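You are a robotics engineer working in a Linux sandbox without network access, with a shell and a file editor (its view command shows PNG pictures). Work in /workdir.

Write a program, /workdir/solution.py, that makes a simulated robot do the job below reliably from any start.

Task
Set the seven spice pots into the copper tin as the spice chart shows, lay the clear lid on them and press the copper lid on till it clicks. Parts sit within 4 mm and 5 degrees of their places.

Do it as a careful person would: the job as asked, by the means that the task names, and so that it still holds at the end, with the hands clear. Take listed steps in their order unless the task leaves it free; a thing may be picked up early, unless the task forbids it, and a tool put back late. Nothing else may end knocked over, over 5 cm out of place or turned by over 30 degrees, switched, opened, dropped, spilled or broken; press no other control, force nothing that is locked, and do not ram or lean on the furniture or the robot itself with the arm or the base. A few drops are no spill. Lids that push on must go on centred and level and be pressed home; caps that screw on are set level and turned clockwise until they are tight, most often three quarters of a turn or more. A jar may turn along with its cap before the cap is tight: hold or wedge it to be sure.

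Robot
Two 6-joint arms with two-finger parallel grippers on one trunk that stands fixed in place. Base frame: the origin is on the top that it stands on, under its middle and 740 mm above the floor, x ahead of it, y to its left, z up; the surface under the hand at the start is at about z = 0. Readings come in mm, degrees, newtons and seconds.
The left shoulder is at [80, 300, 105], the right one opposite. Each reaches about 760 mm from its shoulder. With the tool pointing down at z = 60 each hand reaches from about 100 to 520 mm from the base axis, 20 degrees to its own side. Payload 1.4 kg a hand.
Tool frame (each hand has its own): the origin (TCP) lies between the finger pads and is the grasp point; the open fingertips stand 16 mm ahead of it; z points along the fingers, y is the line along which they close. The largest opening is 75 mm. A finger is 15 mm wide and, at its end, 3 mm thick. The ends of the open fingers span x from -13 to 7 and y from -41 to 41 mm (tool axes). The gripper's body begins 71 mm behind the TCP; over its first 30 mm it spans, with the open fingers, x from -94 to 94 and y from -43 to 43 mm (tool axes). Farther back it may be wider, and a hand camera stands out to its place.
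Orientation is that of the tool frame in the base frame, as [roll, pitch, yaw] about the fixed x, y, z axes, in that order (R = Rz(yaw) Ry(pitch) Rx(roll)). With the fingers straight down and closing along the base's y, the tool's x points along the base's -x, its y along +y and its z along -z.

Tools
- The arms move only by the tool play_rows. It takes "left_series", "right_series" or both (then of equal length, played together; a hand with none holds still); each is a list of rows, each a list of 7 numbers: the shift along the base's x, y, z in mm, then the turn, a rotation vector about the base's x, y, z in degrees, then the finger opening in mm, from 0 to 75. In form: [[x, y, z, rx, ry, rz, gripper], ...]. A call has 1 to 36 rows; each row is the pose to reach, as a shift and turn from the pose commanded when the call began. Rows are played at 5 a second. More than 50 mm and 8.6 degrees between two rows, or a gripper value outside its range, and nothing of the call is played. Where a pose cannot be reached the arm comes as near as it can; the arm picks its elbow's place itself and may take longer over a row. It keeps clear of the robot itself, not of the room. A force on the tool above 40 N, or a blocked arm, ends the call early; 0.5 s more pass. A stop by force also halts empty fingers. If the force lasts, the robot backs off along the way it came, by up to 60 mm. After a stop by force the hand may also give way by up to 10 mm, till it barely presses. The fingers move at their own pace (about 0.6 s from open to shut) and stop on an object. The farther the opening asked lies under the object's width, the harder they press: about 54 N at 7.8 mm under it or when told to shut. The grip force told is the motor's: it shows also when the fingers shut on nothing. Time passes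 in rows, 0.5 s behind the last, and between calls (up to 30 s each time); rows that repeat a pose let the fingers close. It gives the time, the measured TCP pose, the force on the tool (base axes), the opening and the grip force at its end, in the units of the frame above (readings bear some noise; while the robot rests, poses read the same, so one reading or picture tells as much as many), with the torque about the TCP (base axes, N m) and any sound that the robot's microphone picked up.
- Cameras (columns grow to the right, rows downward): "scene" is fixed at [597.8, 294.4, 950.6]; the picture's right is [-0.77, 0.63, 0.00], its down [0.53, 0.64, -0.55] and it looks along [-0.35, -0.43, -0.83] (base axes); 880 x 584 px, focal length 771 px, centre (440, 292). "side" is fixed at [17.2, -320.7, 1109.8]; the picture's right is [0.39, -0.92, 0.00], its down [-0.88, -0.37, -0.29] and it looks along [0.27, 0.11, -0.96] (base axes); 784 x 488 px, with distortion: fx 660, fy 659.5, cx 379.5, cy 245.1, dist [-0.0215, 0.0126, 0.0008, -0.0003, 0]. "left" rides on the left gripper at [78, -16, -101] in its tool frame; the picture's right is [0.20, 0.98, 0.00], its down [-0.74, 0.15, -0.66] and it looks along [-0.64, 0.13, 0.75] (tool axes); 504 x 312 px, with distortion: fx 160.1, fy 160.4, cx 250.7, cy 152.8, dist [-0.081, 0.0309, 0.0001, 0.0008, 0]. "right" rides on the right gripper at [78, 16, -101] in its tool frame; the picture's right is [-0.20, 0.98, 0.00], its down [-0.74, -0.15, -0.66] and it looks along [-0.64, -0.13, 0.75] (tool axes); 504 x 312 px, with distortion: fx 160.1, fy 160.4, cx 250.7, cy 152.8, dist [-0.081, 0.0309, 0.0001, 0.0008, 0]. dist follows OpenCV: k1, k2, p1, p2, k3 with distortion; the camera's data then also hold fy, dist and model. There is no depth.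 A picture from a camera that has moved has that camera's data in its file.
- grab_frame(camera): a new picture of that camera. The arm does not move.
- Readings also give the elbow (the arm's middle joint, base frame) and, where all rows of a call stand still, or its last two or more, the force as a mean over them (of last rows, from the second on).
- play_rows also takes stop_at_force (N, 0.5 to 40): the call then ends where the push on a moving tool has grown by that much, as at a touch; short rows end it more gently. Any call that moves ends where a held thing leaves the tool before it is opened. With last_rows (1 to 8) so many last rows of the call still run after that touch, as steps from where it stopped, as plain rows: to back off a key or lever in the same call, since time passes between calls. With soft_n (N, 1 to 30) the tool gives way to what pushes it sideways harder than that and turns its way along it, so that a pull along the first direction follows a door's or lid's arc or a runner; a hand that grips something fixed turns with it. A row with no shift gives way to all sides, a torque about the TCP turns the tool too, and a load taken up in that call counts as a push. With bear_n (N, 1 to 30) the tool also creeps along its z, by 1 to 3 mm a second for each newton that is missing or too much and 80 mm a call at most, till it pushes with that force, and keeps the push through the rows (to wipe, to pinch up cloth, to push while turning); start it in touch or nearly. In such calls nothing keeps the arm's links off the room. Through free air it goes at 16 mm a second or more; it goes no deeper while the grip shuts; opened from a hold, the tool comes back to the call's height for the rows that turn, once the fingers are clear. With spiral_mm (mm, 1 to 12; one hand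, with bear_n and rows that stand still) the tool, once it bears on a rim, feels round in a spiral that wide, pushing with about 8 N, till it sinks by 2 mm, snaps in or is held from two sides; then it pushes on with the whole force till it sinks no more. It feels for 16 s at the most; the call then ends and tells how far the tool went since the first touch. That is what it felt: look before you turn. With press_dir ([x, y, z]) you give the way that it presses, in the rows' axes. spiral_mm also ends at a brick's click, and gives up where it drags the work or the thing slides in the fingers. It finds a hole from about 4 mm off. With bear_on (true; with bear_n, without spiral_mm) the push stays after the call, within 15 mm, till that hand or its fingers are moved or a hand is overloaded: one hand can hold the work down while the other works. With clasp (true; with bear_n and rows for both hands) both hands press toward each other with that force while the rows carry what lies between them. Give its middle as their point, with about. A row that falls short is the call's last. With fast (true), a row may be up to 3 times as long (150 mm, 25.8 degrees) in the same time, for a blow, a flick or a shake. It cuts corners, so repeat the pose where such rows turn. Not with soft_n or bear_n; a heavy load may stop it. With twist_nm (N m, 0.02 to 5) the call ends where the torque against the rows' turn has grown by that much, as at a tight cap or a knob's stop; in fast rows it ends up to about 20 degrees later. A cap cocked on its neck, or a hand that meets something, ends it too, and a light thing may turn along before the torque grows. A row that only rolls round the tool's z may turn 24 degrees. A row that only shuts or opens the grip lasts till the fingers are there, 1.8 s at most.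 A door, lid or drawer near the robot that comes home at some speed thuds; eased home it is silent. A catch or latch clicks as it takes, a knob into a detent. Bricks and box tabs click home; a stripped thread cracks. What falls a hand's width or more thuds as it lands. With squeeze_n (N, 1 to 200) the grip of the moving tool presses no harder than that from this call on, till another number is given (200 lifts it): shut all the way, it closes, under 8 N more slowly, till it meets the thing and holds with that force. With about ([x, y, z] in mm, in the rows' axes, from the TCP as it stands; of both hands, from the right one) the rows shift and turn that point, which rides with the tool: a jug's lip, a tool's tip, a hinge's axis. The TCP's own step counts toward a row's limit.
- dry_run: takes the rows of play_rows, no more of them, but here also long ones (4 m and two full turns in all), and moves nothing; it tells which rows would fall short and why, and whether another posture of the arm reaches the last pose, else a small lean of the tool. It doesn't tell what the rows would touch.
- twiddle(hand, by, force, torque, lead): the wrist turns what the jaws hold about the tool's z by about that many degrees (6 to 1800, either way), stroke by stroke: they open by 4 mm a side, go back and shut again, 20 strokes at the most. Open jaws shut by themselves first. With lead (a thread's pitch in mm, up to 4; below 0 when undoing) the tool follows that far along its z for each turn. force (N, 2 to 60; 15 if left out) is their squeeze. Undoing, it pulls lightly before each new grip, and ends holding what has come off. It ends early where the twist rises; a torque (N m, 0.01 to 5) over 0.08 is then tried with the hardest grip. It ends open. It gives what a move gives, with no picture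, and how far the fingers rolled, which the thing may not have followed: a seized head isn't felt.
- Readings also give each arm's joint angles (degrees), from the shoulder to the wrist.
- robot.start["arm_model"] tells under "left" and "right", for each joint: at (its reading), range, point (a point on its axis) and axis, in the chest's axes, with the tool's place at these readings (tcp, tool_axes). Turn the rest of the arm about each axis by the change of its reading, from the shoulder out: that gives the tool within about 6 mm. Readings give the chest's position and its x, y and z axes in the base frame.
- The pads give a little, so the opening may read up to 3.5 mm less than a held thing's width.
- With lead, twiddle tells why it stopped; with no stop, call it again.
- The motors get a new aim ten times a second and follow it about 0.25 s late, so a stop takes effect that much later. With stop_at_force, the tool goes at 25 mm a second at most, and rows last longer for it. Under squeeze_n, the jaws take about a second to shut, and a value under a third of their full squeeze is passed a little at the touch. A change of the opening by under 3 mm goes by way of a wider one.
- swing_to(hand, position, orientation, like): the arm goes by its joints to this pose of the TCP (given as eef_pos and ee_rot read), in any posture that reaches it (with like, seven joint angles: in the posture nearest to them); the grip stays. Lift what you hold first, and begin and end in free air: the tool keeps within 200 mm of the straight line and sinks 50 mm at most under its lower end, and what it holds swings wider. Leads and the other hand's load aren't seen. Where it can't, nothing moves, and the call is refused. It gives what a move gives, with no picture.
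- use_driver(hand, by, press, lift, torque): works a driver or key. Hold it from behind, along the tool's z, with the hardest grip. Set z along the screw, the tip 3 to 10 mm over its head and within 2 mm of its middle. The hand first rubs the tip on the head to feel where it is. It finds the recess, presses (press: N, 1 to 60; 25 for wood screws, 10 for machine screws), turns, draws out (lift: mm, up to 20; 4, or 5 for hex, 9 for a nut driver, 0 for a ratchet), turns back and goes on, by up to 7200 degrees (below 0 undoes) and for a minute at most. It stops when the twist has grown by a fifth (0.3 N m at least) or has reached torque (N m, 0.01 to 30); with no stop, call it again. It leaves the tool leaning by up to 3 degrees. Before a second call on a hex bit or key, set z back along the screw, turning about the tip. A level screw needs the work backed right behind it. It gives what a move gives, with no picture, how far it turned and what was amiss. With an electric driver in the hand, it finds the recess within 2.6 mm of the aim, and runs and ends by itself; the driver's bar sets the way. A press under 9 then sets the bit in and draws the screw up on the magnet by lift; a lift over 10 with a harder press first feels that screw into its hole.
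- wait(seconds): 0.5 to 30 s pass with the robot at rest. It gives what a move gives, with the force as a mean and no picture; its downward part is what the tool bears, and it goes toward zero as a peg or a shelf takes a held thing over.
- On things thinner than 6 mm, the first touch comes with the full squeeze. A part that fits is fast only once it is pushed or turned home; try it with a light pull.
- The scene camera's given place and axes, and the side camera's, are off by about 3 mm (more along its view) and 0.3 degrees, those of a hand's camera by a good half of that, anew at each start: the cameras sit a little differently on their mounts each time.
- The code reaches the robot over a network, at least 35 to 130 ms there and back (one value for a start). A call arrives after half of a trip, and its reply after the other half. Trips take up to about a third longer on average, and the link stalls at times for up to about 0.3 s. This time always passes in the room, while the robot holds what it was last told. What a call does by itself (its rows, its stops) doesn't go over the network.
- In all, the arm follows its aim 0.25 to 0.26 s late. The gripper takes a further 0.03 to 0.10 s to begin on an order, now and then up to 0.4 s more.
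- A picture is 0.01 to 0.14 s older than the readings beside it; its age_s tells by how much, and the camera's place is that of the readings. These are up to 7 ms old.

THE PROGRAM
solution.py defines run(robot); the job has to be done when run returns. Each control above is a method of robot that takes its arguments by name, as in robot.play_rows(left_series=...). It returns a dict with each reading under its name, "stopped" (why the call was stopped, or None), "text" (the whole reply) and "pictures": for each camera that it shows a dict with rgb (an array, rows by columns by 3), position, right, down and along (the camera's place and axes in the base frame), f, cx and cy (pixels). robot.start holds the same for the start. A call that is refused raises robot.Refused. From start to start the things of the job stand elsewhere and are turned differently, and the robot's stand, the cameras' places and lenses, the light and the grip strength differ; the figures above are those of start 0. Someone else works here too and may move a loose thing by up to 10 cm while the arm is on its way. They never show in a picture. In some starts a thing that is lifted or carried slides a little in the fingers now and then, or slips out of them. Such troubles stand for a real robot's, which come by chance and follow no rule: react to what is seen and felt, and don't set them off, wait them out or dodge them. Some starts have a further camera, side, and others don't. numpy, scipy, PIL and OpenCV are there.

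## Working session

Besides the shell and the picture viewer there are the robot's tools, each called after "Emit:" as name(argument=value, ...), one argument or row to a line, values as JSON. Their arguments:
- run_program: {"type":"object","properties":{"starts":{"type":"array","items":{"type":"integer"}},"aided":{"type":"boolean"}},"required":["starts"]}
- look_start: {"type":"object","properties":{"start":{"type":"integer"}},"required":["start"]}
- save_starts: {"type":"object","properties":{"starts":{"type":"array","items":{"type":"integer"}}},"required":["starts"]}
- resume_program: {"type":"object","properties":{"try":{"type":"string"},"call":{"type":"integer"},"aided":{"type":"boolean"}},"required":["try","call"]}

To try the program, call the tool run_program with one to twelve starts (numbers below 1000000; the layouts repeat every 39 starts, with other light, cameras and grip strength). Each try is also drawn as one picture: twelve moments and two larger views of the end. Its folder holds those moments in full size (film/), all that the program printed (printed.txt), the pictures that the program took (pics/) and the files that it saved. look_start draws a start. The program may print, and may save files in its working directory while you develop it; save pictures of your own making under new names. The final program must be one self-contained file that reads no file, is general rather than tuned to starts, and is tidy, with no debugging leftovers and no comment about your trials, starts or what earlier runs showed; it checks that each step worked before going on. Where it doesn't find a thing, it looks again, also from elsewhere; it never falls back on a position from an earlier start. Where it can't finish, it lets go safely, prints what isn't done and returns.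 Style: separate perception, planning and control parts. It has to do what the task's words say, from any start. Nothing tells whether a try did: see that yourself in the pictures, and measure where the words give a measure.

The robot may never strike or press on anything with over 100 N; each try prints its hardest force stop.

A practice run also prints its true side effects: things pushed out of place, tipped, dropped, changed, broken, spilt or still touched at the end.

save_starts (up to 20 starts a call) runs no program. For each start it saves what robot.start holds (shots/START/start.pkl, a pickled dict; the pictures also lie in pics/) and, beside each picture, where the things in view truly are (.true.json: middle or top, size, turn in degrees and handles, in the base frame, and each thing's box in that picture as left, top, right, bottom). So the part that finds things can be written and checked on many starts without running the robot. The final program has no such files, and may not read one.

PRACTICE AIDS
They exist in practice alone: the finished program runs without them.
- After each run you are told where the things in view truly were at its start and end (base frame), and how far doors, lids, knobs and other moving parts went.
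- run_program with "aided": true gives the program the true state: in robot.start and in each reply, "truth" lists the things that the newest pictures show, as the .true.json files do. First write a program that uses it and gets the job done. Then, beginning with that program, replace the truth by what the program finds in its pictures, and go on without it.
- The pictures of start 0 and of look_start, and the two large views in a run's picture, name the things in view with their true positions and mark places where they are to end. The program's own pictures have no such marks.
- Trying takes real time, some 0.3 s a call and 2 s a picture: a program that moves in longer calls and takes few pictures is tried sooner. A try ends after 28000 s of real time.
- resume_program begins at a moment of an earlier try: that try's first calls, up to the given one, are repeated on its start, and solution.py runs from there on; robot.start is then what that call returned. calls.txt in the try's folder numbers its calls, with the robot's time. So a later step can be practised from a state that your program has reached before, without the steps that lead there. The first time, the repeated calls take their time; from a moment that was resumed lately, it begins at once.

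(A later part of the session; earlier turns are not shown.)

```bash
cd /workdir/dev && sed -n 300,525p p1.py
```

```text
        sight = unit(self.camera[:3, 3] - middles)
        aside, frontal = unit(np.cross(axes, sight)), (sight * axes).sum(1)
        points = self._points @ np.stack([np.cross(aside, axes), aside, axes], 1)
        pixels = self.view.project(self.camera, points + middles[:, None])
        starts, ends = pixels[:, self._starts], pixels[:, self._starts + 1]
        cos, sin, free, _ = self.view.sample(self._layers[level], (starts + ends) / 2).T
        x, y = (ends - starts).T
        shown = (~self._far_half | (self._end * frontal[:, None] > 0.1)).T
        length = np.hypot(x, y) + 1e-6
        edges = (shown * (cos * (y * y - x * x) - 2 * sin * x * y) / length).sum(0)
        whole, usable = (shown * length).sum(0), (shown * length * free).sum(0)
        spice = self.view.sample(self._layers[level], pixels[:, -len(self.SPICE_PATCH):])[..., 3]
        colour = spice.mean(1) * np.clip(2 * frontal - 0.3, 0, 1)
        return edges / (0.4 * whole + 0.6 * usable) + 0.4 * colour, usable / whole


class BodyFinder:
    """Finds a pot that lies, leans or stands on its head by its outline in several views."""

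    ON_ITS_SIDE = np.radians(87)
    # Rounds of a random search: the level of blur, the steps' size and the guesses that go on.
    ROUNDS = ((0, 4.0, 150), (0, 3.0, 80), (1, 2.5, 40), (1, 1.8, 20), (1, 1.3, 10),
              (2, 1.0, 8), (2, 0.7, 4), (2, 0.4, 2), (2, 0.25, 1))

    def __init__(self, name, others, views, spot):
        self.name, self.others, self._rng = name, others, np.random.default_rng(0)
        self._glimpses = [Glimpse(*view, name, others, np.r_[spot[:2], 40]) for view in views]
        self.frame = pose()
        self._refine(np.vstack([self._scatter(spot) for _ in range(40)]), self.ROUNDS)

    def follow(self, view, camera):
        """Refine the pose by one more view. Gives False if that view speaks against it."""
        glimpse = Glimpse(view, camera, self.name, self.others, self._best[0, :3])
        if glimpse.judge(self._best)[1][0] < 0.5:
            return True
        self._glimpses = [*self._glimpses[-6:], glimpse]
        self._refine(self._best, self.ROUNDS[3:])
        return glimpse.judge(self._best)[0][0] > 0.2

    def _scores(self, guesses, level):
        middles, axes = guesses[:, :3], guesses[:, 3:]
        lowest, nearest = middles[:, 2] - middle_height(axes), np.inf
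        for shape, frame in self.others:
            nearest = np.minimum(nearest, distance_to_part(middles, shape, frame))
        possible = (lowest > -5) & (nearest > 13) & ((lowest < BOARD_TOP + 9) | (nearest < 36))
        fit = np.mean([glimpse.judge(guesses, level)[0] for glimpse in self._glimpses], 0)
        return possible * (fit - np.clip(-0.2 * axes[:, 2], 0, 0.05))

    def _scatter(self, spot, count=5000, reach=130.0):
        """The best of many guesses around a spot, most of them at rest on the board."""
        rng = self._rng
        tilts = np.where(rng.random(count) < 0.35, self.ON_ITS_SIDE, rng.uniform(0, np.pi, count))
        axes = np.c_[unit(rng.normal(size=(count, 2))) * np.sin(tilts)[:, None], np.cos(tilts)]
        floors = np.where(rng.random(count) < 0.7, BOARD_TOP + 1, rng.uniform(0, 52, count))
        places = spot[:2] + rng.uniform(-reach, reach, (count, 2))
        guesses = np.c_[places, floors + middle_height(axes), axes]
        return guesses[np.argsort(-self._scores(guesses, 0))[:10]]

    def _refine(self, guesses, rounds):
        for level, width, kept in rounds:
            tries = max(30, 600 // len(guesses))
            steps = width * self._rng.normal(size=(len(guesses), tries, 6))
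            steps[:, :2] = 0
            guesses = guesses[:, None] + steps * np.repeat([1, 0.04], 3)
            guesses[..., 3:] = unit(guesses[..., 3:])
            guesses[:, 1::4, 3:] *= -1
            scores = self._scores(guesses.reshape(-1, 6), level).reshape(-1, tries)
            order = np.argsort(-scores.max(1))[:kept]
            guesses = guesses[order, scores.argmax(1)[order]]
        self._best, self.score = guesses, scores.max()
        middle, axis = guesses[0, :3], guesses[0, 3:]
        pivot = np.cross(self.frame[:3, 2], axis) + 1e-9
        change = turn(unit(pivot) * np.arctan2(np.linalg.norm(pivot), self.frame[:3, 2] @ axis))
        self.frame = pose(middle + axis * POT_SHAPE.height / 2, change @ self.frame[:3, :3])


# ======================================================================================
# Perception: the estimate of the whole scene
# ======================================================================================


class Belief:
    """A Kalman filter over named blocks of numbers."""

    def __init__(self):
        self.mean, self.covariance, self.blocks = np.zeros(0), np.zeros((0, 0)), {}

    def __getitem__(self, key):
        return self.mean[self.blocks[key]].copy()

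    def __setitem__(self, key, mean):
        self.mean[self.blocks[key]] = mean

    def reset(self, key, mean, spread):
        if key not in self.blocks:
            self.blocks[key] = slice(len(self.mean), len(self.mean) + len(spread))
            self.mean = np.pad(self.mean, (0, len(spread)))
            self.covariance = np.pad(self.covariance, (0, len(spread)))
        self.fade(key, 0.0, spread)
        self[key] = mean

    def loosen(self, key, spread):
        block = self.blocks[key]
        self.covariance[block, block] += np.diag(np.square(spread))

    def fade(self, key, kept, spread):
        """Let a block drift back toward zero with the given spread."""
        block = self.blocks[key]
        self.mean[block] *= kept
        self.covariance[block] *= kept
        self.covariance[:, block] *= kept
        self.loosen(key, np.sqrt(1 - kept ** 2) * np.asarray(spread))

    def select(self, key):
        """The matrix that picks a block out of the whole."""
        return np.eye(len(self.mean))[self.blocks[key]]

    def spread(self, jacobian):
        return jacobian @ self.covariance @ jacobian.T

    def surprise(self, jacobian, innovation, noise):
        return innovation @ np.linalg.solve(self.spread(jacobian) + noise, innovation)

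    def update(self, jacobian, innovation, noise):
        cross = self.covariance @ jacobian.T
        gain = cross @ np.linalg.inv(jacobian @ cross + noise)
        self.mean += gain @ innovation
        self.covariance -= gain @ cross.T
        self.covariance = (self.covariance + self.covariance.T) / 2


class Calibration:
    """Where the hands and cameras truly are, given the readings.

    An arm's error is made of its joints' zero offsets, their play, their sag under the hand's
    weight and the seat of its base. Each camera also sits a little off on its mount.
    """

    OFFSETS = (0.015, 0.015, 0.02, 0.04, 0.03, 0.045)
    PLAY = np.array([0.0012, 0.0012, 0.0018, 0.0035, 0.0045, 0.004])
    SAG = (0.0, 0.005, 0.0, 0.02, 0.035, 0.0)
    BASE = (5.0, 5.0, 4.0, 0.012, 0.015, 0.01)
    HAND_MOUNT = (2.0, 2.0, 2.0, 0.004, 0.004, 0.004)
    SEEN_MOUNT = (0.4, 0.3, 0.4, 0.002, 0.002, 0.002)
    FIXED_MOUNT = (4.0, 4.0, 4.0, 0.006, 0.006, 0.006)

    def __init__(self, belief, readings, arms, pictures):
        self.belief, self.readings, self.arms = belief, readings, arms
        self._angles = {side: readings.angles(side) for side in SIDES}
        self._seats = {}
        for name in pictures:
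            belief.reset((name, "mount"), 0, self.HAND_MOUNT if name in SIDES else self.FIXED_MOUNT)
        for side in SIDES:
            belief.reset((side, "offsets"), 0, self.OFFSETS)
            belief.reset((side, "play"), 0, self.PLAY)
            belief.reset((side, "sag"), self.SAG, np.full(6, 0.012))
            belief.reset((side, "base"), 0, self.BASE)
            self._seat_camera(side, View(pictures[side]))

    def _seat_camera(self, side, view):
        """Learn how a hand's camera sits from the outline of the open fingers in its picture."""
        seat = self._seats[side] = np.linalg.inv(self.readings.hand(side)) @ view.nominal
        ends = FINGER_OUTLINE.copy()
        ends[..., 1] += np.sign(ends[..., 1]) * (self.readings.opening(side) - WIDE_OPEN) / 2
        edges = mirrored(side, np.linspace(ends[:, 0], ends[:, 1], 14, axis=1))
        points = edges.reshape(-1, 3)
        kinds = np.full(len(points), RISE)
        tangents = unit(np.gradient(view.project(seat, edges), axis=1)).reshape(-1, 2)
        normals = tangents[:, ::-1] * [-1, 1] * SIDES[side]
        prior, twist = np.diag(np.power(self.HAND_MOUNT, -2)), np.zeros(6)
        for reach in (7, 3, 2):
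            camera = nudged(seat, twist)
            pixels = view.project(camera, points)
            offsets, found = view.edge_offsets(RED, pixels, normals, kinds, reach)
            moved = [view.project(nudged(camera, step), points) for step in np.eye(6) / 1e3]
            jacobian = 1e3 * ((moved - pixels) * normals).sum(-1).T
            step, weights = robust_step(jacobian[found], offsets[found], 0.3 * reach, prior, -twist)
            twist += step
        if weights.sum() > 0.55 * len(points):
            self.belief.reset((side, "mount"), twist, self.SEEN_MOUNT)

    def _effects(self, side, angles):
        """For each kind of error, the matrix to the twist by which the hand is off its reading."""
        tcp, axes, points = self.arms[side].forward(angles)
        arms = tcp[..., None, :] - points
        joints = np.swapaxes(np.concatenate([np.cross(axes, arms), axes], -1), -1, -2)
        weight_at = (points + 0.25 * axes * (arms * axes).sum(-1, keepdims=True))[..., 5:, :]
        torques = (axes * np.cross(weight_at - points, [0, 0, -1])).sum(-1) / 300
        base = np.eye(6) + np.zeros_like(joints)
        base[..., :3, 3:] = -skew(arms[..., 0, :])
        return {(side, "offsets"): joints, (side, "play"): joints,
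                (side, "sag"): joints * torques[..., None, :], (side, "base"): base}

    def _error(self, side, angles):
        return sum(effect @ self.belief[key] for key, effect in self._effects(side, angles).items())

    def note_motion(self, side):
        """The play in the joints changes as the arm moves."""
        angles = self.readings.angles(side)
        travel = np.linalg.norm(angles - self._angles[side])
        self.belief.fade((side, "play"), 0.93 * np.exp(-travel / 0.6), self.PLAY)
        self._angles[side] = angles

    def note_load_change(self, side):
        self.belief.loosen((side, "play"), 1.5 * self.PLAY)

    def hand(self, side):
        return nudged(self.readings.hand(side), self._error(side, self.readings.angles(side)))

    def reading_for(self, side, hands, rounds=3):
        """The poses that the arm reads when its hand truly has the given ones."""
        readings = hands
        for _ in range(rounds):
            readings = nudged(hands, -self._error(side, self.arms[side].inverse(readings)[0]))
        return readings

    def camera_in_hand(self, side):
        """A hand camera's pose in the hand frame, and the matrix from the belief to its twist."""
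        key = (side, "mount")
        return nudged(self._seats[side], self.belief[key]), self.belief.select(key)

    def camera(self, name, view):
        """A camera's pose in the base frame, and the matrix from the belief to its twist."""
        if name not in SIDES:
            return (nudged(view.nominal, self.belief[name, "mount"]),
                    self.belief.select((name, "mount")))
```

```bash
cd /workdir/dev && cat p2.py
```

```text
# ======================================================================================
# Planning
# ======================================================================================

CARRY_HEIGHT = 70.0  # of a carried part's foot
TRAVEL_HEIGHT = 102.0  # of an empty hand
TURN_STEP = np.radians(7.5)  # per row
POT_GRIP_DEPTH = 9.0  # of the fingertips under a pot's rim
PUSH_DEPTH = 6.0
PICKING_GAPS = {20.0: 0.0, 13.0: 0.6, 7.0: 2.0}  # opening beyond a part's width: its cost
RELEASE_GAP = 16.0  # how much wider than a part the fingers spring when they let go of it
LID_SEAT = 18.0  # height of the shut lid's top rim over the tin's
HEADINGS = np.array([pose(rotation=facing(heading)) for heading in range(-180, 180, 6)])

# The right hand and its wrist as balls (x, y, z, radius).
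HAND_BALLS = np.array([(4, 54, 58, 25), (4, -54, 58, 25), (57, 35, 54, 40), (57, -35, 54, 40),
                       (-3, 41, 3, 16), (-3, -41, 3, 16), (-89, 11, 116, 23), (-87, 38, 115, 17),
                       (45, 0, 190, 45)], float)
# What a hand keeps clear of, as capsules (end, end, radius).
PARKED_HAND = (((35, 0, 40), (44, 0, 240), 95.0), ((-89, 0, 116), (106, 0, 166), 65.0))
MAST = (((0, 0, -5), (0, 0, 10), 48.0), ((0, 0, 0), (0, 0, 120), 28.0),
        ((0, 0, 130), (-160, 0, 560), 20.0))


def place_of(name, tin):
    """Where a part belongs, given the tin's frame."""
    pot_rims = tin[2, 3] - TIN_SHAPE.height + TIN_FLOOR + POT_SHAPE.height
    lid_rims = {CLEAR_LID: pot_rims + CLEAR_SHAPE.height, COPPER_LID: tin[2, 3] + LID_SEAT}
    height = lid_rims.get(name, pot_rims)
    offset = np.zeros(3) if CHART.get(name) is None else facing(CHART[name])[:, 0] * RING_RADIUS
    return pose(np.r_[tin[:2, 3], height] + offset)


class Options:
    """Poses to choose from, each with a cost."""

    def __init__(self, pairs):
        self.poses, self.costs = map(np.array, zip(*pairs))

    def all_round(self):
        """The poses by option and heading, and their costs."""
        return HEADINGS[None] @ self.poses[:, None], self.costs[:, None]


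@dataclass(eq=False)
class Hold:
    """A kind of grip."""
    width: float
    grips: Options  # hand poses in the part's frame
    aside: Options  # stances in which the part may be let go on the board
    home: Options = None  # the same in the tin


def grip_at(fingertip, rotation):
    return pose(fingertip - rotation @ FINGERTIP, rotation)


def grips_from_above(variants):
    """Grips from (lean, the fingertips' shift, their height over the rim)."""
    return Options((grip_at([shift, 0, height], facing(0, lean)),
                    ((lean - 6) / 35) ** 2 + (shift / 6) ** 2 + (0 < -height < POT_GRIP_DEPTH))
                   for lean, shift, height in variants)


def tipped(rotation):
    """The stance of a pot on its edge or on its side."""
    middle = [0, 0, middle_height(rotation[:, 2]) - POT_SHAPE.height]
    return pose(middle + POT_SHAPE.height / 2 * rotation[:, 2], rotation)


KNOB_HOLD = Hold(
    2 * KNOB_RADIUS,
    grips_from_above((lean, 0.0, 2.5 + 0.1 * abs(lean)) for lean in (-10, 0, 10, 20, 28)),
    aside=Options([(pose(), 0.0)]), home=Options([(pose(), 0.0)]))

# A pot is held just under its rim, so that only the thin fingertips go between its neighbours.
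# Where the hand lacks room, it may meet the board edge first, or be let go just over the floor
# of the tin.
RIM_HOLD = Hold(
    2 * POT_SHAPE.radius,
    grips_from_above(
        [(lean, shift, -POT_GRIP_DEPTH) for lean in (0, 10, 20, 28) for shift in (-4, -2, 0, 2, 3)]
        + [(lean, shift, 2 - POT_GRIP_DEPTH) for lean, shift in ((-12, -4), (0, -4), (10, -3))]
        + [(lean, -2, -1 - POT_GRIP_DEPTH) for lean in (-12, -24, -36, -46, -55)]),
    aside=Options((tipped(facing(0, tip)), tip / 8) for tip in (0, 8, 16)),
    home=Options((pose([0, 0, height]), height ** 2 / 16) for height in (0, 2.5, 5, 7.5)))

# A toppled pot is taken across its flanks and turned till it will come to rest on its foot,
# or at least on its side.
FLANK_HOLD = Hold(
    2 * POT_SHAPE.radius - 1,
    Options((grip_at([0, 0, -depth] - beyond * facing(0, lean)[:, 2], facing(0, lean)), 6 / beyond)
            for lean in (*range(-75, 76, 10), -135, 135)
            for depth, beyond in ((16, 9), (16, 4), (8, 4))),
    aside=Options((tipped(facing(0, tip)), min((tip / 20) ** 2, 8))
                  for tip in (0, -14, 14, -26, 26, -36, 36, -90, 90)))

# Where its flanks are not free, it is taken by its ends and laid down in the open.
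CROSSWISE = turn([[np.pi / 2, 0, 0], [-np.pi / 2, 0, 0]])
END_HOLD = Hold(
    POT_SHAPE.height,
    Options((grip_at([0, 0, -POT_SHAPE.height / 2] + height * axes[:, 2], axes), height / 10)
            for axes in CROSSWISE for height in (6, 11, 16)),
    aside=Options((tipped(axes), 15.0) for axes in CROSSWISE))


def usual_hold(name):
    return RIM_HOLD if name in CHART else KNOB_HOLD


def hand_points(opening):
    """Points on the hand's surface, dense at the fingertips."""
    heights = [*range(-16, 8, 2), 12, 30, 52, 66]
    corners = np.vstack([finger_points(opening, heights, sign) for sign in (1, -1)])
    return np.vstack([corners, (corners[1::4] + corners[3::4]) / 2, PALM, CAMERA_BOX])


def distance_to_capsule(points, start, end, radius):
    start, axis = np.asarray(start, float), np.subtract(end, start)
    share = np.clip(((points - start) * axis).sum(-1) / (axis * axis).sum(-1), 0, 1)
    return np.linalg.norm(points - start - share[..., None] * axis, axis=-1) - radius


def shortfall(value, ample, least):
    """A cost that is zero from ample on, one at least, and without bound below that."""
    return np.where(value < least, np.inf, (np.maximum(ample - value, 0) / (ample - least)) ** 2)


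def above(hands, height):
    """The poses lifted to a height, unless they are higher."""
    return raised(hands, np.maximum(height - hands[..., 2, 3], 0))


def carry_lift(shape, frame):
    """How far a part must rise from a place to pass over the others."""
    return max(CARRY_HEIGHT + (6 if shape.knob else 0) + shape.height - frame[2, 3], 30.0)


@dataclass
class Pick:
    """How to pick a part up. The hand's poses are in the frame of the part as it stands."""
    side: str
    hold: Hold
    opening: float
    hover: np.ndarray
    grasp: np.ndarray
    cost: float
    regrip: bool  # whether the part has to be set down for a new grip on its way


@dataclass
class Push:
    """How to push a pot with the shut fingertips. The hand's poses are relative to its rim."""
    side: str
    direction: np.ndarray
    start: np.ndarray
    touch: np.ndarray


class Planner:
    """Chooses the arm, the grip and the hand's heading. The parts are round, so the heading
    for setting one down is free of the heading for picking it up."""

    REGRIP_COST = 2.5

    def __init__(self, scene, arms):
        self.scene, self.arms = scene, arms
        self._unreachable = {side: [] for side in SIDES}

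    def rule_out(self, side, hand):
        """Keep later plans away from a pose that the arm cannot take."""
        self._unreachable[side].append(self.scene.calibration.reading_for(side, hand))

    def left_bound(self):
        """The y up to which there is surely room before the wall on the left."""
        ys = [self.scene.frame(name)[1, 3] for name in self.scene.known]
        beyond_tin = self.scene.frame(TIN)[1, 3] + 430 if TIN in self.scene.known else 0
        return max(395, beyond_tin, max(ys, default=0) + 110)

    def parking(self, side):
        y = min(420, self.left_bound() - 125) if side == "left" else -420
        offset = y - self.arms[side].base[1]
        return pose([270, y, 185], facing(np.degrees(np.arctan2(offset, 190)), 14))

    def posture_cost(self, side, hands):
        """Cost of hand poses by their nearness to joint limits, the robot itself and the room."""
        arm, other = self.arms[side], next(s for s in SIDES if s != side)
        readings = self.scene.calibration.reading_for(side, hands, rounds=2)
        _, room, (shoulders, elbows, motors) = arm.inverse(readings)
        centres = mirrored(side, HAND_BALLS[:, :3])
        balls = np.concatenate([transform(readings, centres), motors[..., None, :]], -2)
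        radii = np.r_[HAND_BALLS[:, 3], arm.MOTOR_RADIUS]
        hubs = (np.r_[arm.base, 87] + shoulders[..., None, :]) / 2
        parked = [(*transform(self.parking(other), np.array(ends)), radius)
                  for *ends, radius in PARKED_HAND]
        capsules = [*MAST, *parked, (hubs * [1, 1, 0], hubs, 47.0),
                    (shoulders[..., None, :], elbows[..., None, :], 27.0),
                    (np.r_[self.arms[other].base, 0], np.r_[self.arms[other].base, 96], 57.0)]
        body = (np.min([distance_to_capsule(balls, *c) for c in capsules], 0) - radii).min(-1)
        chart = (CHART_FOOT_X + CHART_LEAN * balls[..., 2] - balls[..., 0] - radii).min(-1)
        wall = self.left_bound() - np.maximum((balls[..., 1] + radii).max(-1), elbows[..., 1] + 55)
        cost = (1.5 * shortfall(room, 10, 1.5) + 6 * shortfall(body, 22, 0)
                + 2 * shortfall(wall, 30, 5) + 3 * np.minimum(shortfall(chart, 12, -10), 2))
        for failed in self._unreachable[side]:
            moved = np.linalg.norm(balls[..., :-1, :] - transform(failed, centres), axis=-1).max(-1)
            cost += 4 * shortfall(moved, 60, 18)
        return cost

    def clearance(self, hands, points, but=()):
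        """For each hand pose, the least distance from points that ride with it to the parts."""
        points = transform(hands, points)
        gap = np.full(hands.shape[:-2], np.inf)
        for shape, frame in self.scene.parts(but):
            near = np.linalg.norm(hands[..., :2, 3] - frame[:2, 3], axis=-1) < shape.radius + 130
            gap[near] = np.minimum(gap[near], distance_to_part(points[near], shape, frame).min(-1))
        return gap

    def descent_cost(self, name, side, frame, grasps):
        """Cost of the arm's postures at a part and over it, and of a palm near the board."""
        hands, lift = frame @ grasps, carry_lift(SHAPES[name], frame)
        lowest = transform(hands, np.vstack([PALM, CAMERA_BOX]))[..., 2].min(-1)
        cost = 4 * shortfall(lowest - BOARD_TOP, 25, 0)
        usable = np.isfinite(cost)
        if usable.any():
            low, high = (self.posture_cost(side, raised(hands[usable], up)) for up in (0, lift))
            cost[usable] += low + np.minimum(high / 2, 3)
        return cost

    def picking_costs(self, name, hold, frame):
        """Costs of taking a part that stands there, by side, picking gap, grip and heading."""
        grasps, handiness = hold.grips.all_round()
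        if hold is not usual_hold(name):
            slant_of_jaws = np.abs((frame @ grasps)[..., 2, 1])
            handiness = handiness + shortfall(-slant_of_jaws, 0, -0.33)
        table = np.full((len(SIDES), len(PICKING_GAPS), *grasps.shape[:2]), np.inf)
        for side, costs in zip(SIDES, table):
            descent = self.descent_cost(name, side, frame, grasps) + handiness
            usable = np.isfinite(descent)
            for cost, (margin, extra) in zip(costs, PICKING_GAPS.items()):
                points = hand_points(hold.width + margin)
                gap = self.clearance(frame @ grasps[usable], points, but=[name])
                cost[usable] = descent[usable] + extra + 8 * shortfall(gap, 6, 0)
        return table

    def placing_costs(self, name, hold, frame, in_tin):
        """Least costs of setting a part down there, by side and grip, to add to picking costs."""
        stances, extra = (hold.home if in_tin else hold.aside).all_round()
        grasps = stances @ hold.grips.poses[:, None, None]
        costs = [self.placing_cost(name, hold, side, frame, grasps) + extra for side in SIDES]
        return np.min(costs, (2, 3))[:, None, :, None]

    def placing_cost(self, name, hold, side, frame, grasps):
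        """Cost of setting a part down with these grasps, and of letting go of it there."""
        cost = self.descent_cost(name, side, frame, grasps)
        usable = np.isfinite(cost)
        holding, releasing = (
            self.clearance(frame @ grasps[usable], hand_points(opening), but=[name])
            for opening in (hold.width, hold.width + RELEASE_GAP))
        cost[usable] += 4 * shortfall(holding, 5, 0.5) + 14 * shortfall(releasing, 3.5, -4)
        return cost

    def pick(self, name):
        """How to pick a part up, or None."""
        holds = (FLANK_HOLD, END_HOLD) if name in self.scene.toppled else (usual_hold(name),)
        picks = filter(None, (self._pick_with(name, hold) for hold in holds))
        return min(picks, key=lambda pick: pick.cost, default=None)

    def _pick_with(self, name, hold):
        source, target, last = self.scene.frame(name), self.aim(name), usual_hold(name)
        take = self.picking_costs(name, hold, source)
        put = self.placing_costs(name, last, target, in_tin=True)
        direct, detour = take + (put if hold is last else np.inf), np.inf
        onward = self.REGRIP_COST + min((put + last.grips.costs[:, None]).min(),
                                        np.inf if hold is last else 0)
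        for spot in self.free_spots(name, source, target)[:6]:
            if min(direct.min(), np.min(detour)) > take.min() + onward + 0.5:
                aside = self.placing_costs(name, hold, spot, in_tin=False)
                detour = np.minimum(detour, take + aside + onward)
        total = np.minimum(direct, detour)
        if np.isinf(total.min()):
            return None
        side, margin, grip, heading = np.unravel_index(total.argmin(), total.shape)
        side, grasp = list(SIDES)[side], HEADINGS[heading] @ hold.grips.poses[grip]
        opening = min(hold.width + list(PICKING_GAPS)[margin], WIDE_OPEN)
        hover = np.linalg.inv(source) @ self.hover(name, side, grasp)
        return Pick(side, hold, opening, hover, grasp, total.min(), total.min() < direct.min())

    def still_fits(self, name, pick, expected):
        """Whether a part stands about as it did when a pick was planned, with room for the hand."""
        frame = self.scene.frame(name)
        gap = self.clearance(frame @ pick.grasp[None], hand_points(pick.opening), but=[name])[0]
        return (gap >= 0 and level_gap(expected, frame) < 10
                and tilt_degrees(np.linalg.inv(expected) @ frame) < 5)

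    def hover(self, name, side, grasp):
        """Where the hand comes from and lifts a part to: straight up, unless the arm is in its
        own way there."""
        shape, frame = SHAPES[name], self.scene.frame(name)
        hand, lift = frame @ grasp, carry_lift(shape, frame)
        outward = unit(hand[:2, 3] - self.arms[side].base)
        twists = np.array([np.r_[shift * outward, lift, 0, 0, np.radians(swivel)]
                           for shift in range(-40, 81, 20) for swivel in range(-50, 51, 25)])
        paths = np.array([[nudged(hand, twist * share) for share in np.linspace(0.125, 1, 8)]
                          for twist in twists])
        foot = transform(np.linalg.inv(grasp), spokes(24) * shape.radius - [0, 0, shape.height])
        gap = self.clearance(paths, np.vstack([hand_points(WIDE_OPEN), foot]), but=[name])
        cost = (np.minimum(self.posture_cost(side, paths), 30) + (5 - gap).clip(0) ** 2).mean(1)
        cost += np.linalg.norm(twists[:, :2], axis=1) / 40 + 1.5 * np.abs(twists[:, 5])
        return paths[cost.argmin(), -1]

    def push(self, name):
        """How to push a pot that stands beside its place home, or None."""
        centre, error = self.scene.frame(name)[:3, 3], self.way_home(name) * [1, 1, 0]
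        points = hand_points(0)
        turned = np.vstack([HEADINGS @ pose(rotation=facing(0, lean)) for lean in (5, 20)])
        turned = raised(turned, -PUSH_DEPTH - turned[:, 2, :3] @ FINGERTIP)
        tips = transform(turned, points)
        best, least = None, np.inf
        for direction in (facing(angle) @ unit(error) for angle in range(-36, 37, 9)):
            weights = np.exp(np.where(tips[..., 2] < 1, 2 * tips @ direction, -np.inf))
            foremost = (weights[..., None] * tips).sum(1) / weights.sum(1)[:, None]
            touches = turned.copy()
            touches[:, :2, 3] = -(POT_SHAPE.radius * direction + foremost)[:, :2]
            starts = pose(-2.5 * direction) @ touches
            hands = pose(centre) @ starts
            fit = (8 * shortfall(self.clearance(hands, points, but=[name]), 4, 1.5)
                   + np.cross(error, direction)[2] ** 2)
            for side in SIDES:
                cost = fit + self.descent_cost(name, side, pose(centre), starts)
                if cost.min() < least:
                    index, least = cost.argmin(), cost.min()
                    best = Push(side, direction, starts[index], touches[index])
        return best

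    def free_spots(self, name, source, target):
        """Free places on the board, those nearest to the way first."""
        shape, parts = SHAPES[name], self.scene.parts(but=[name])
        (near, far), (right, left) = SPARE_AREA
        spots = [pose([x, y, BOARD_TOP + shape.height])
                 for x in np.linspace(near + shape.radius, far - shape.radius, 5)
                 for y in np.linspace(right + shape.radius, left - shape.radius, 11)]
        free = [spot for spot in spots if all(
            level_gap(spot, frame) > shape.radius + other.radius + 18 for other, frame in parts)]
        return sorted(free, key=lambda spot: level_gap(spot, source) + level_gap(spot, target))

    def stopovers(self, name, hold):
        """Spots on which a held part can be set down, those best for picking it up again first."""
        here, target, last = self.scene.frame(name), self.aim(name), usual_hold(name)
        put = self.placing_costs(name, last, target, in_tin=True)
        spots = self.free_spots(name, here, target)[:14]
        costs = [self.stance(name, hold, spot, in_tin=False)[1] + level_gap(spot, here) / 200
                 + min((self.picking_costs(name, last, spot) + put).min(), 30) for spot in spots]
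        return [spots[i] for i in np.argsort(costs) if np.isfinite(costs[i])]

    def stance(self, name, hold, target, in_tin):
        """How a held part is best let go at a target, and the cost of that with the way there."""
        shape, side = SHAPES[name], self.scene.holder[name]
        arm, start = self.arms[side], self.scene.calibration.hand(side)
        stances, extra = (hold.home if in_tin else hold.aside).all_round()
        grasps = stances @ self.scene.grip(name)
        open_end_away = 1 + stances[..., :2, 2] @ unit(target[:2, 3] - arm.base)
        cost = (self.placing_cost(name, hold, side, target, grasps) + extra
                + np.where(stances[..., 2, 2] < 0.5, open_end_away ** 2, 0))
        usable = np.isfinite(cost)
        if not usable.any():
            return pose(), np.inf
        ends = raised(target @ grasps[usable], carry_lift(shape, target))
        ways = np.array([turning_poses(np.linspace(start[:3, 3], end[:3, 3], 7),
                                       np.linspace(0, 1, 7), start, end, arm.base) for end in ends])
        roll = arm.inverse(ends)[0][:, 5] - self.scene.readings.angles(side)[5]
        cost = cost[usable] + 0.15 * np.abs(roll)
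        cost += np.minimum(self.posture_cost(side, ways), 10).mean(1)
        return stances[usable][cost.argmin()], cost.min()

    def viewpoint(self, side, point, height, roll=None):
        """A hand pose from which its camera looks at a point, and its cost: steeply, or at a
        slant and with the wrist at about the given roll."""
        ahead = np.array([pose([shift, 0, 0], facing(0, lean))
                          for shift, lean in ((25, 0), (25, 12), (-10, 12), (-50, 22))])
        hands = pose(np.r_[point[:2], height]) @ HEADINGS[None] @ ahead[:, None]
        rolls, slants = self.arms[side].inverse(hands)[0][..., 5], np.arange(len(ahead))[:, None]
        cost = self.posture_cost(side, hands)
        if roll is None:
            cost += 0.3 * rolls ** 2 + 0.4 * slants
        else:
            cost += (rolls - roll) ** 2 + 0.5 * slants[::-1]
        index = np.unravel_index(cost.argmin(), cost.shape)
        return hands[index], cost[index]

    def way_home(self, name):
        """The shift that would bring a part to its place."""
        return place_of(name, self.scene.frame(TIN))[:3, 3] - self.scene.frame(name)[:3, 3]

    def aim(self, name):
        """A part's place in the tin; for a pot, shifted a little toward the middle of its gap."""
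        place = place_of(name, self.scene.frame(TIN))
        if name not in CHART:
            return place
        shifts = np.vstack([spokes(12)[:, :2] * radius for radius in (0.0, 0.5, 1.0, 1.5)])
        cost = 0.5 * (shifts ** 2).sum(1)
        for other in {TIN, *self.scene.in_tin()} - {name}:
            apart = np.linalg.norm(place[:2, 3] + shifts - self.scene.frame(other)[:2, 3], axis=1)
            gap = TIN_SHAPE.hole - apart if other == TIN else apart - POT_SHAPE.radius
            cost += np.clip(2.5 + POT_SHAPE.radius - gap, 0, 6) ** 2
        place[:2, 3] += shifts[cost.argmin()]
        return place

    def drop_risk(self, name, points):
        """How likely a pot would be to tip over if it fell at these points (x, y)."""
        risk = 0.2 * (np.abs(points[..., 0] - np.mean(BOARD_EDGE_BAND)) < 25)
        for shape, frame in self.scene.parts(but=[name]):
            apart = np.linalg.norm(points - frame[:2, 3], axis=-1)
            over = apart < shape.radius + POT_SHAPE.radius
            if shape is TIN_SHAPE:
                over &= apart > shape.hole - POT_SHAPE.radius
            risk = np.maximum(risk, over * (0.3 if shape is CLEAR_SHAPE else 1.0))
        return risk

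    def route(self, side, start, end, load=None):
        """A path between two raised poses by way of the best of many corners.

        It keeps a carried pot off the other parts as far as it can, and turns the hand where
        there is room, the way that the wrist can roll.
        """
        base, ends = self.arms[side].base, np.array([start[:3, 3], end[:3, 3]])
        corners = np.array([ends.mean(0)] + [
            (x, y, ends[:, 2].max()) for x in range(115, 450, 30)
            for y in np.linspace(ends[:, 1].min() - 110, ends[:, 1].max() + 110, 15)])[:, None]
        shares = np.linspace(0, 1, 17)[:, None]
        tracks = np.concatenate([ends[0] + shares * (corners - ends[0]),
                                 corners + shares[1:] * (ends[1] - corners)], 1)
        lengths = np.linalg.norm(np.diff(tracks, axis=1, prepend=tracks[:, :1]), axis=-1)
        risk = self.drop_risk(load, tracks[..., :2]) if load in CHART else 0 * lengths
        radial = np.linalg.norm(tracks[..., :2] - base, axis=-1)
        progress = np.cumsum((lengths + 1e-6) * np.where((risk > 0.5) | (radial < 170), 0.05, 1), 1)
        progress /= progress[:, -1:]
        progress[:, 0] = 0
        hands = turning_poses(tracks, progress, start, end, base)
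        posture = np.minimum(self.posture_cost(side, hands), 40)
        if load:
            posture += np.minimum(shortfall(radial - SHAPES[load].radius, 90, 55), 40)
        best = ((lengths * (1 + 10 * risk + posture)).sum(1) + 10 * posture.max(1)).argmin()
        turns = np.linalg.norm(turn_between(hands[best, :-1], hands[best, 1:]), axis=-1)
        rows = np.maximum(lengths[best, 1:] / 38, 1.08 * turns / TURN_STEP)
        rows = np.r_[0, np.cumsum(rows + 1e-6)]
        marks = np.linspace(0, rows[-1], int(rows[-1]) + 2)[1:]
        points = np.stack([np.interp(marks, rows, axis) for axis in tracks[best].T], -1)
        path = turning_poses(points, np.interp(marks, rows, progress[best]), start, end, base)
        return path if load else np.array([*self.arms[side].eased(path)[:-1], end])


def turning_poses(points, shares, start, end, base):
    """Poses at the points whose axes have gone these shares of the way from start to end."""

    def heading(frame):
        azimuth = np.arctan2(*(frame[:2, 3] - base)[::-1])
        return azimuth + wrap(np.arctan2(frame[1, 0], frame[0, 0]) - azimuth)

    swing = np.array([0, 0, heading(end) - heading(start)])
    lean = turn_between(start, nudged(end, np.r_[0, 0, 0, -swing]))
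    flat = shares.reshape(-1, 1)
    poses = np.tile(np.eye(4), (len(flat), 1, 1))
    poses[:, :3, :3] = turn(flat * swing) @ turn(flat * lean) @ start[:3, :3]
    poses[:, :3, 3] = points.reshape(-1, 3)
    return poses.reshape(shares.shape + (4, 4))


def straight_path(start, end, step):
    twist = twist_between(start, end)
    count = int(max(np.linalg.norm(twist[:3]) / step, np.linalg.norm(twist[3:]) / TURN_STEP)) + 1
    return [nudged(start, twist * (i + 1) / count) for i in range(count)]
```

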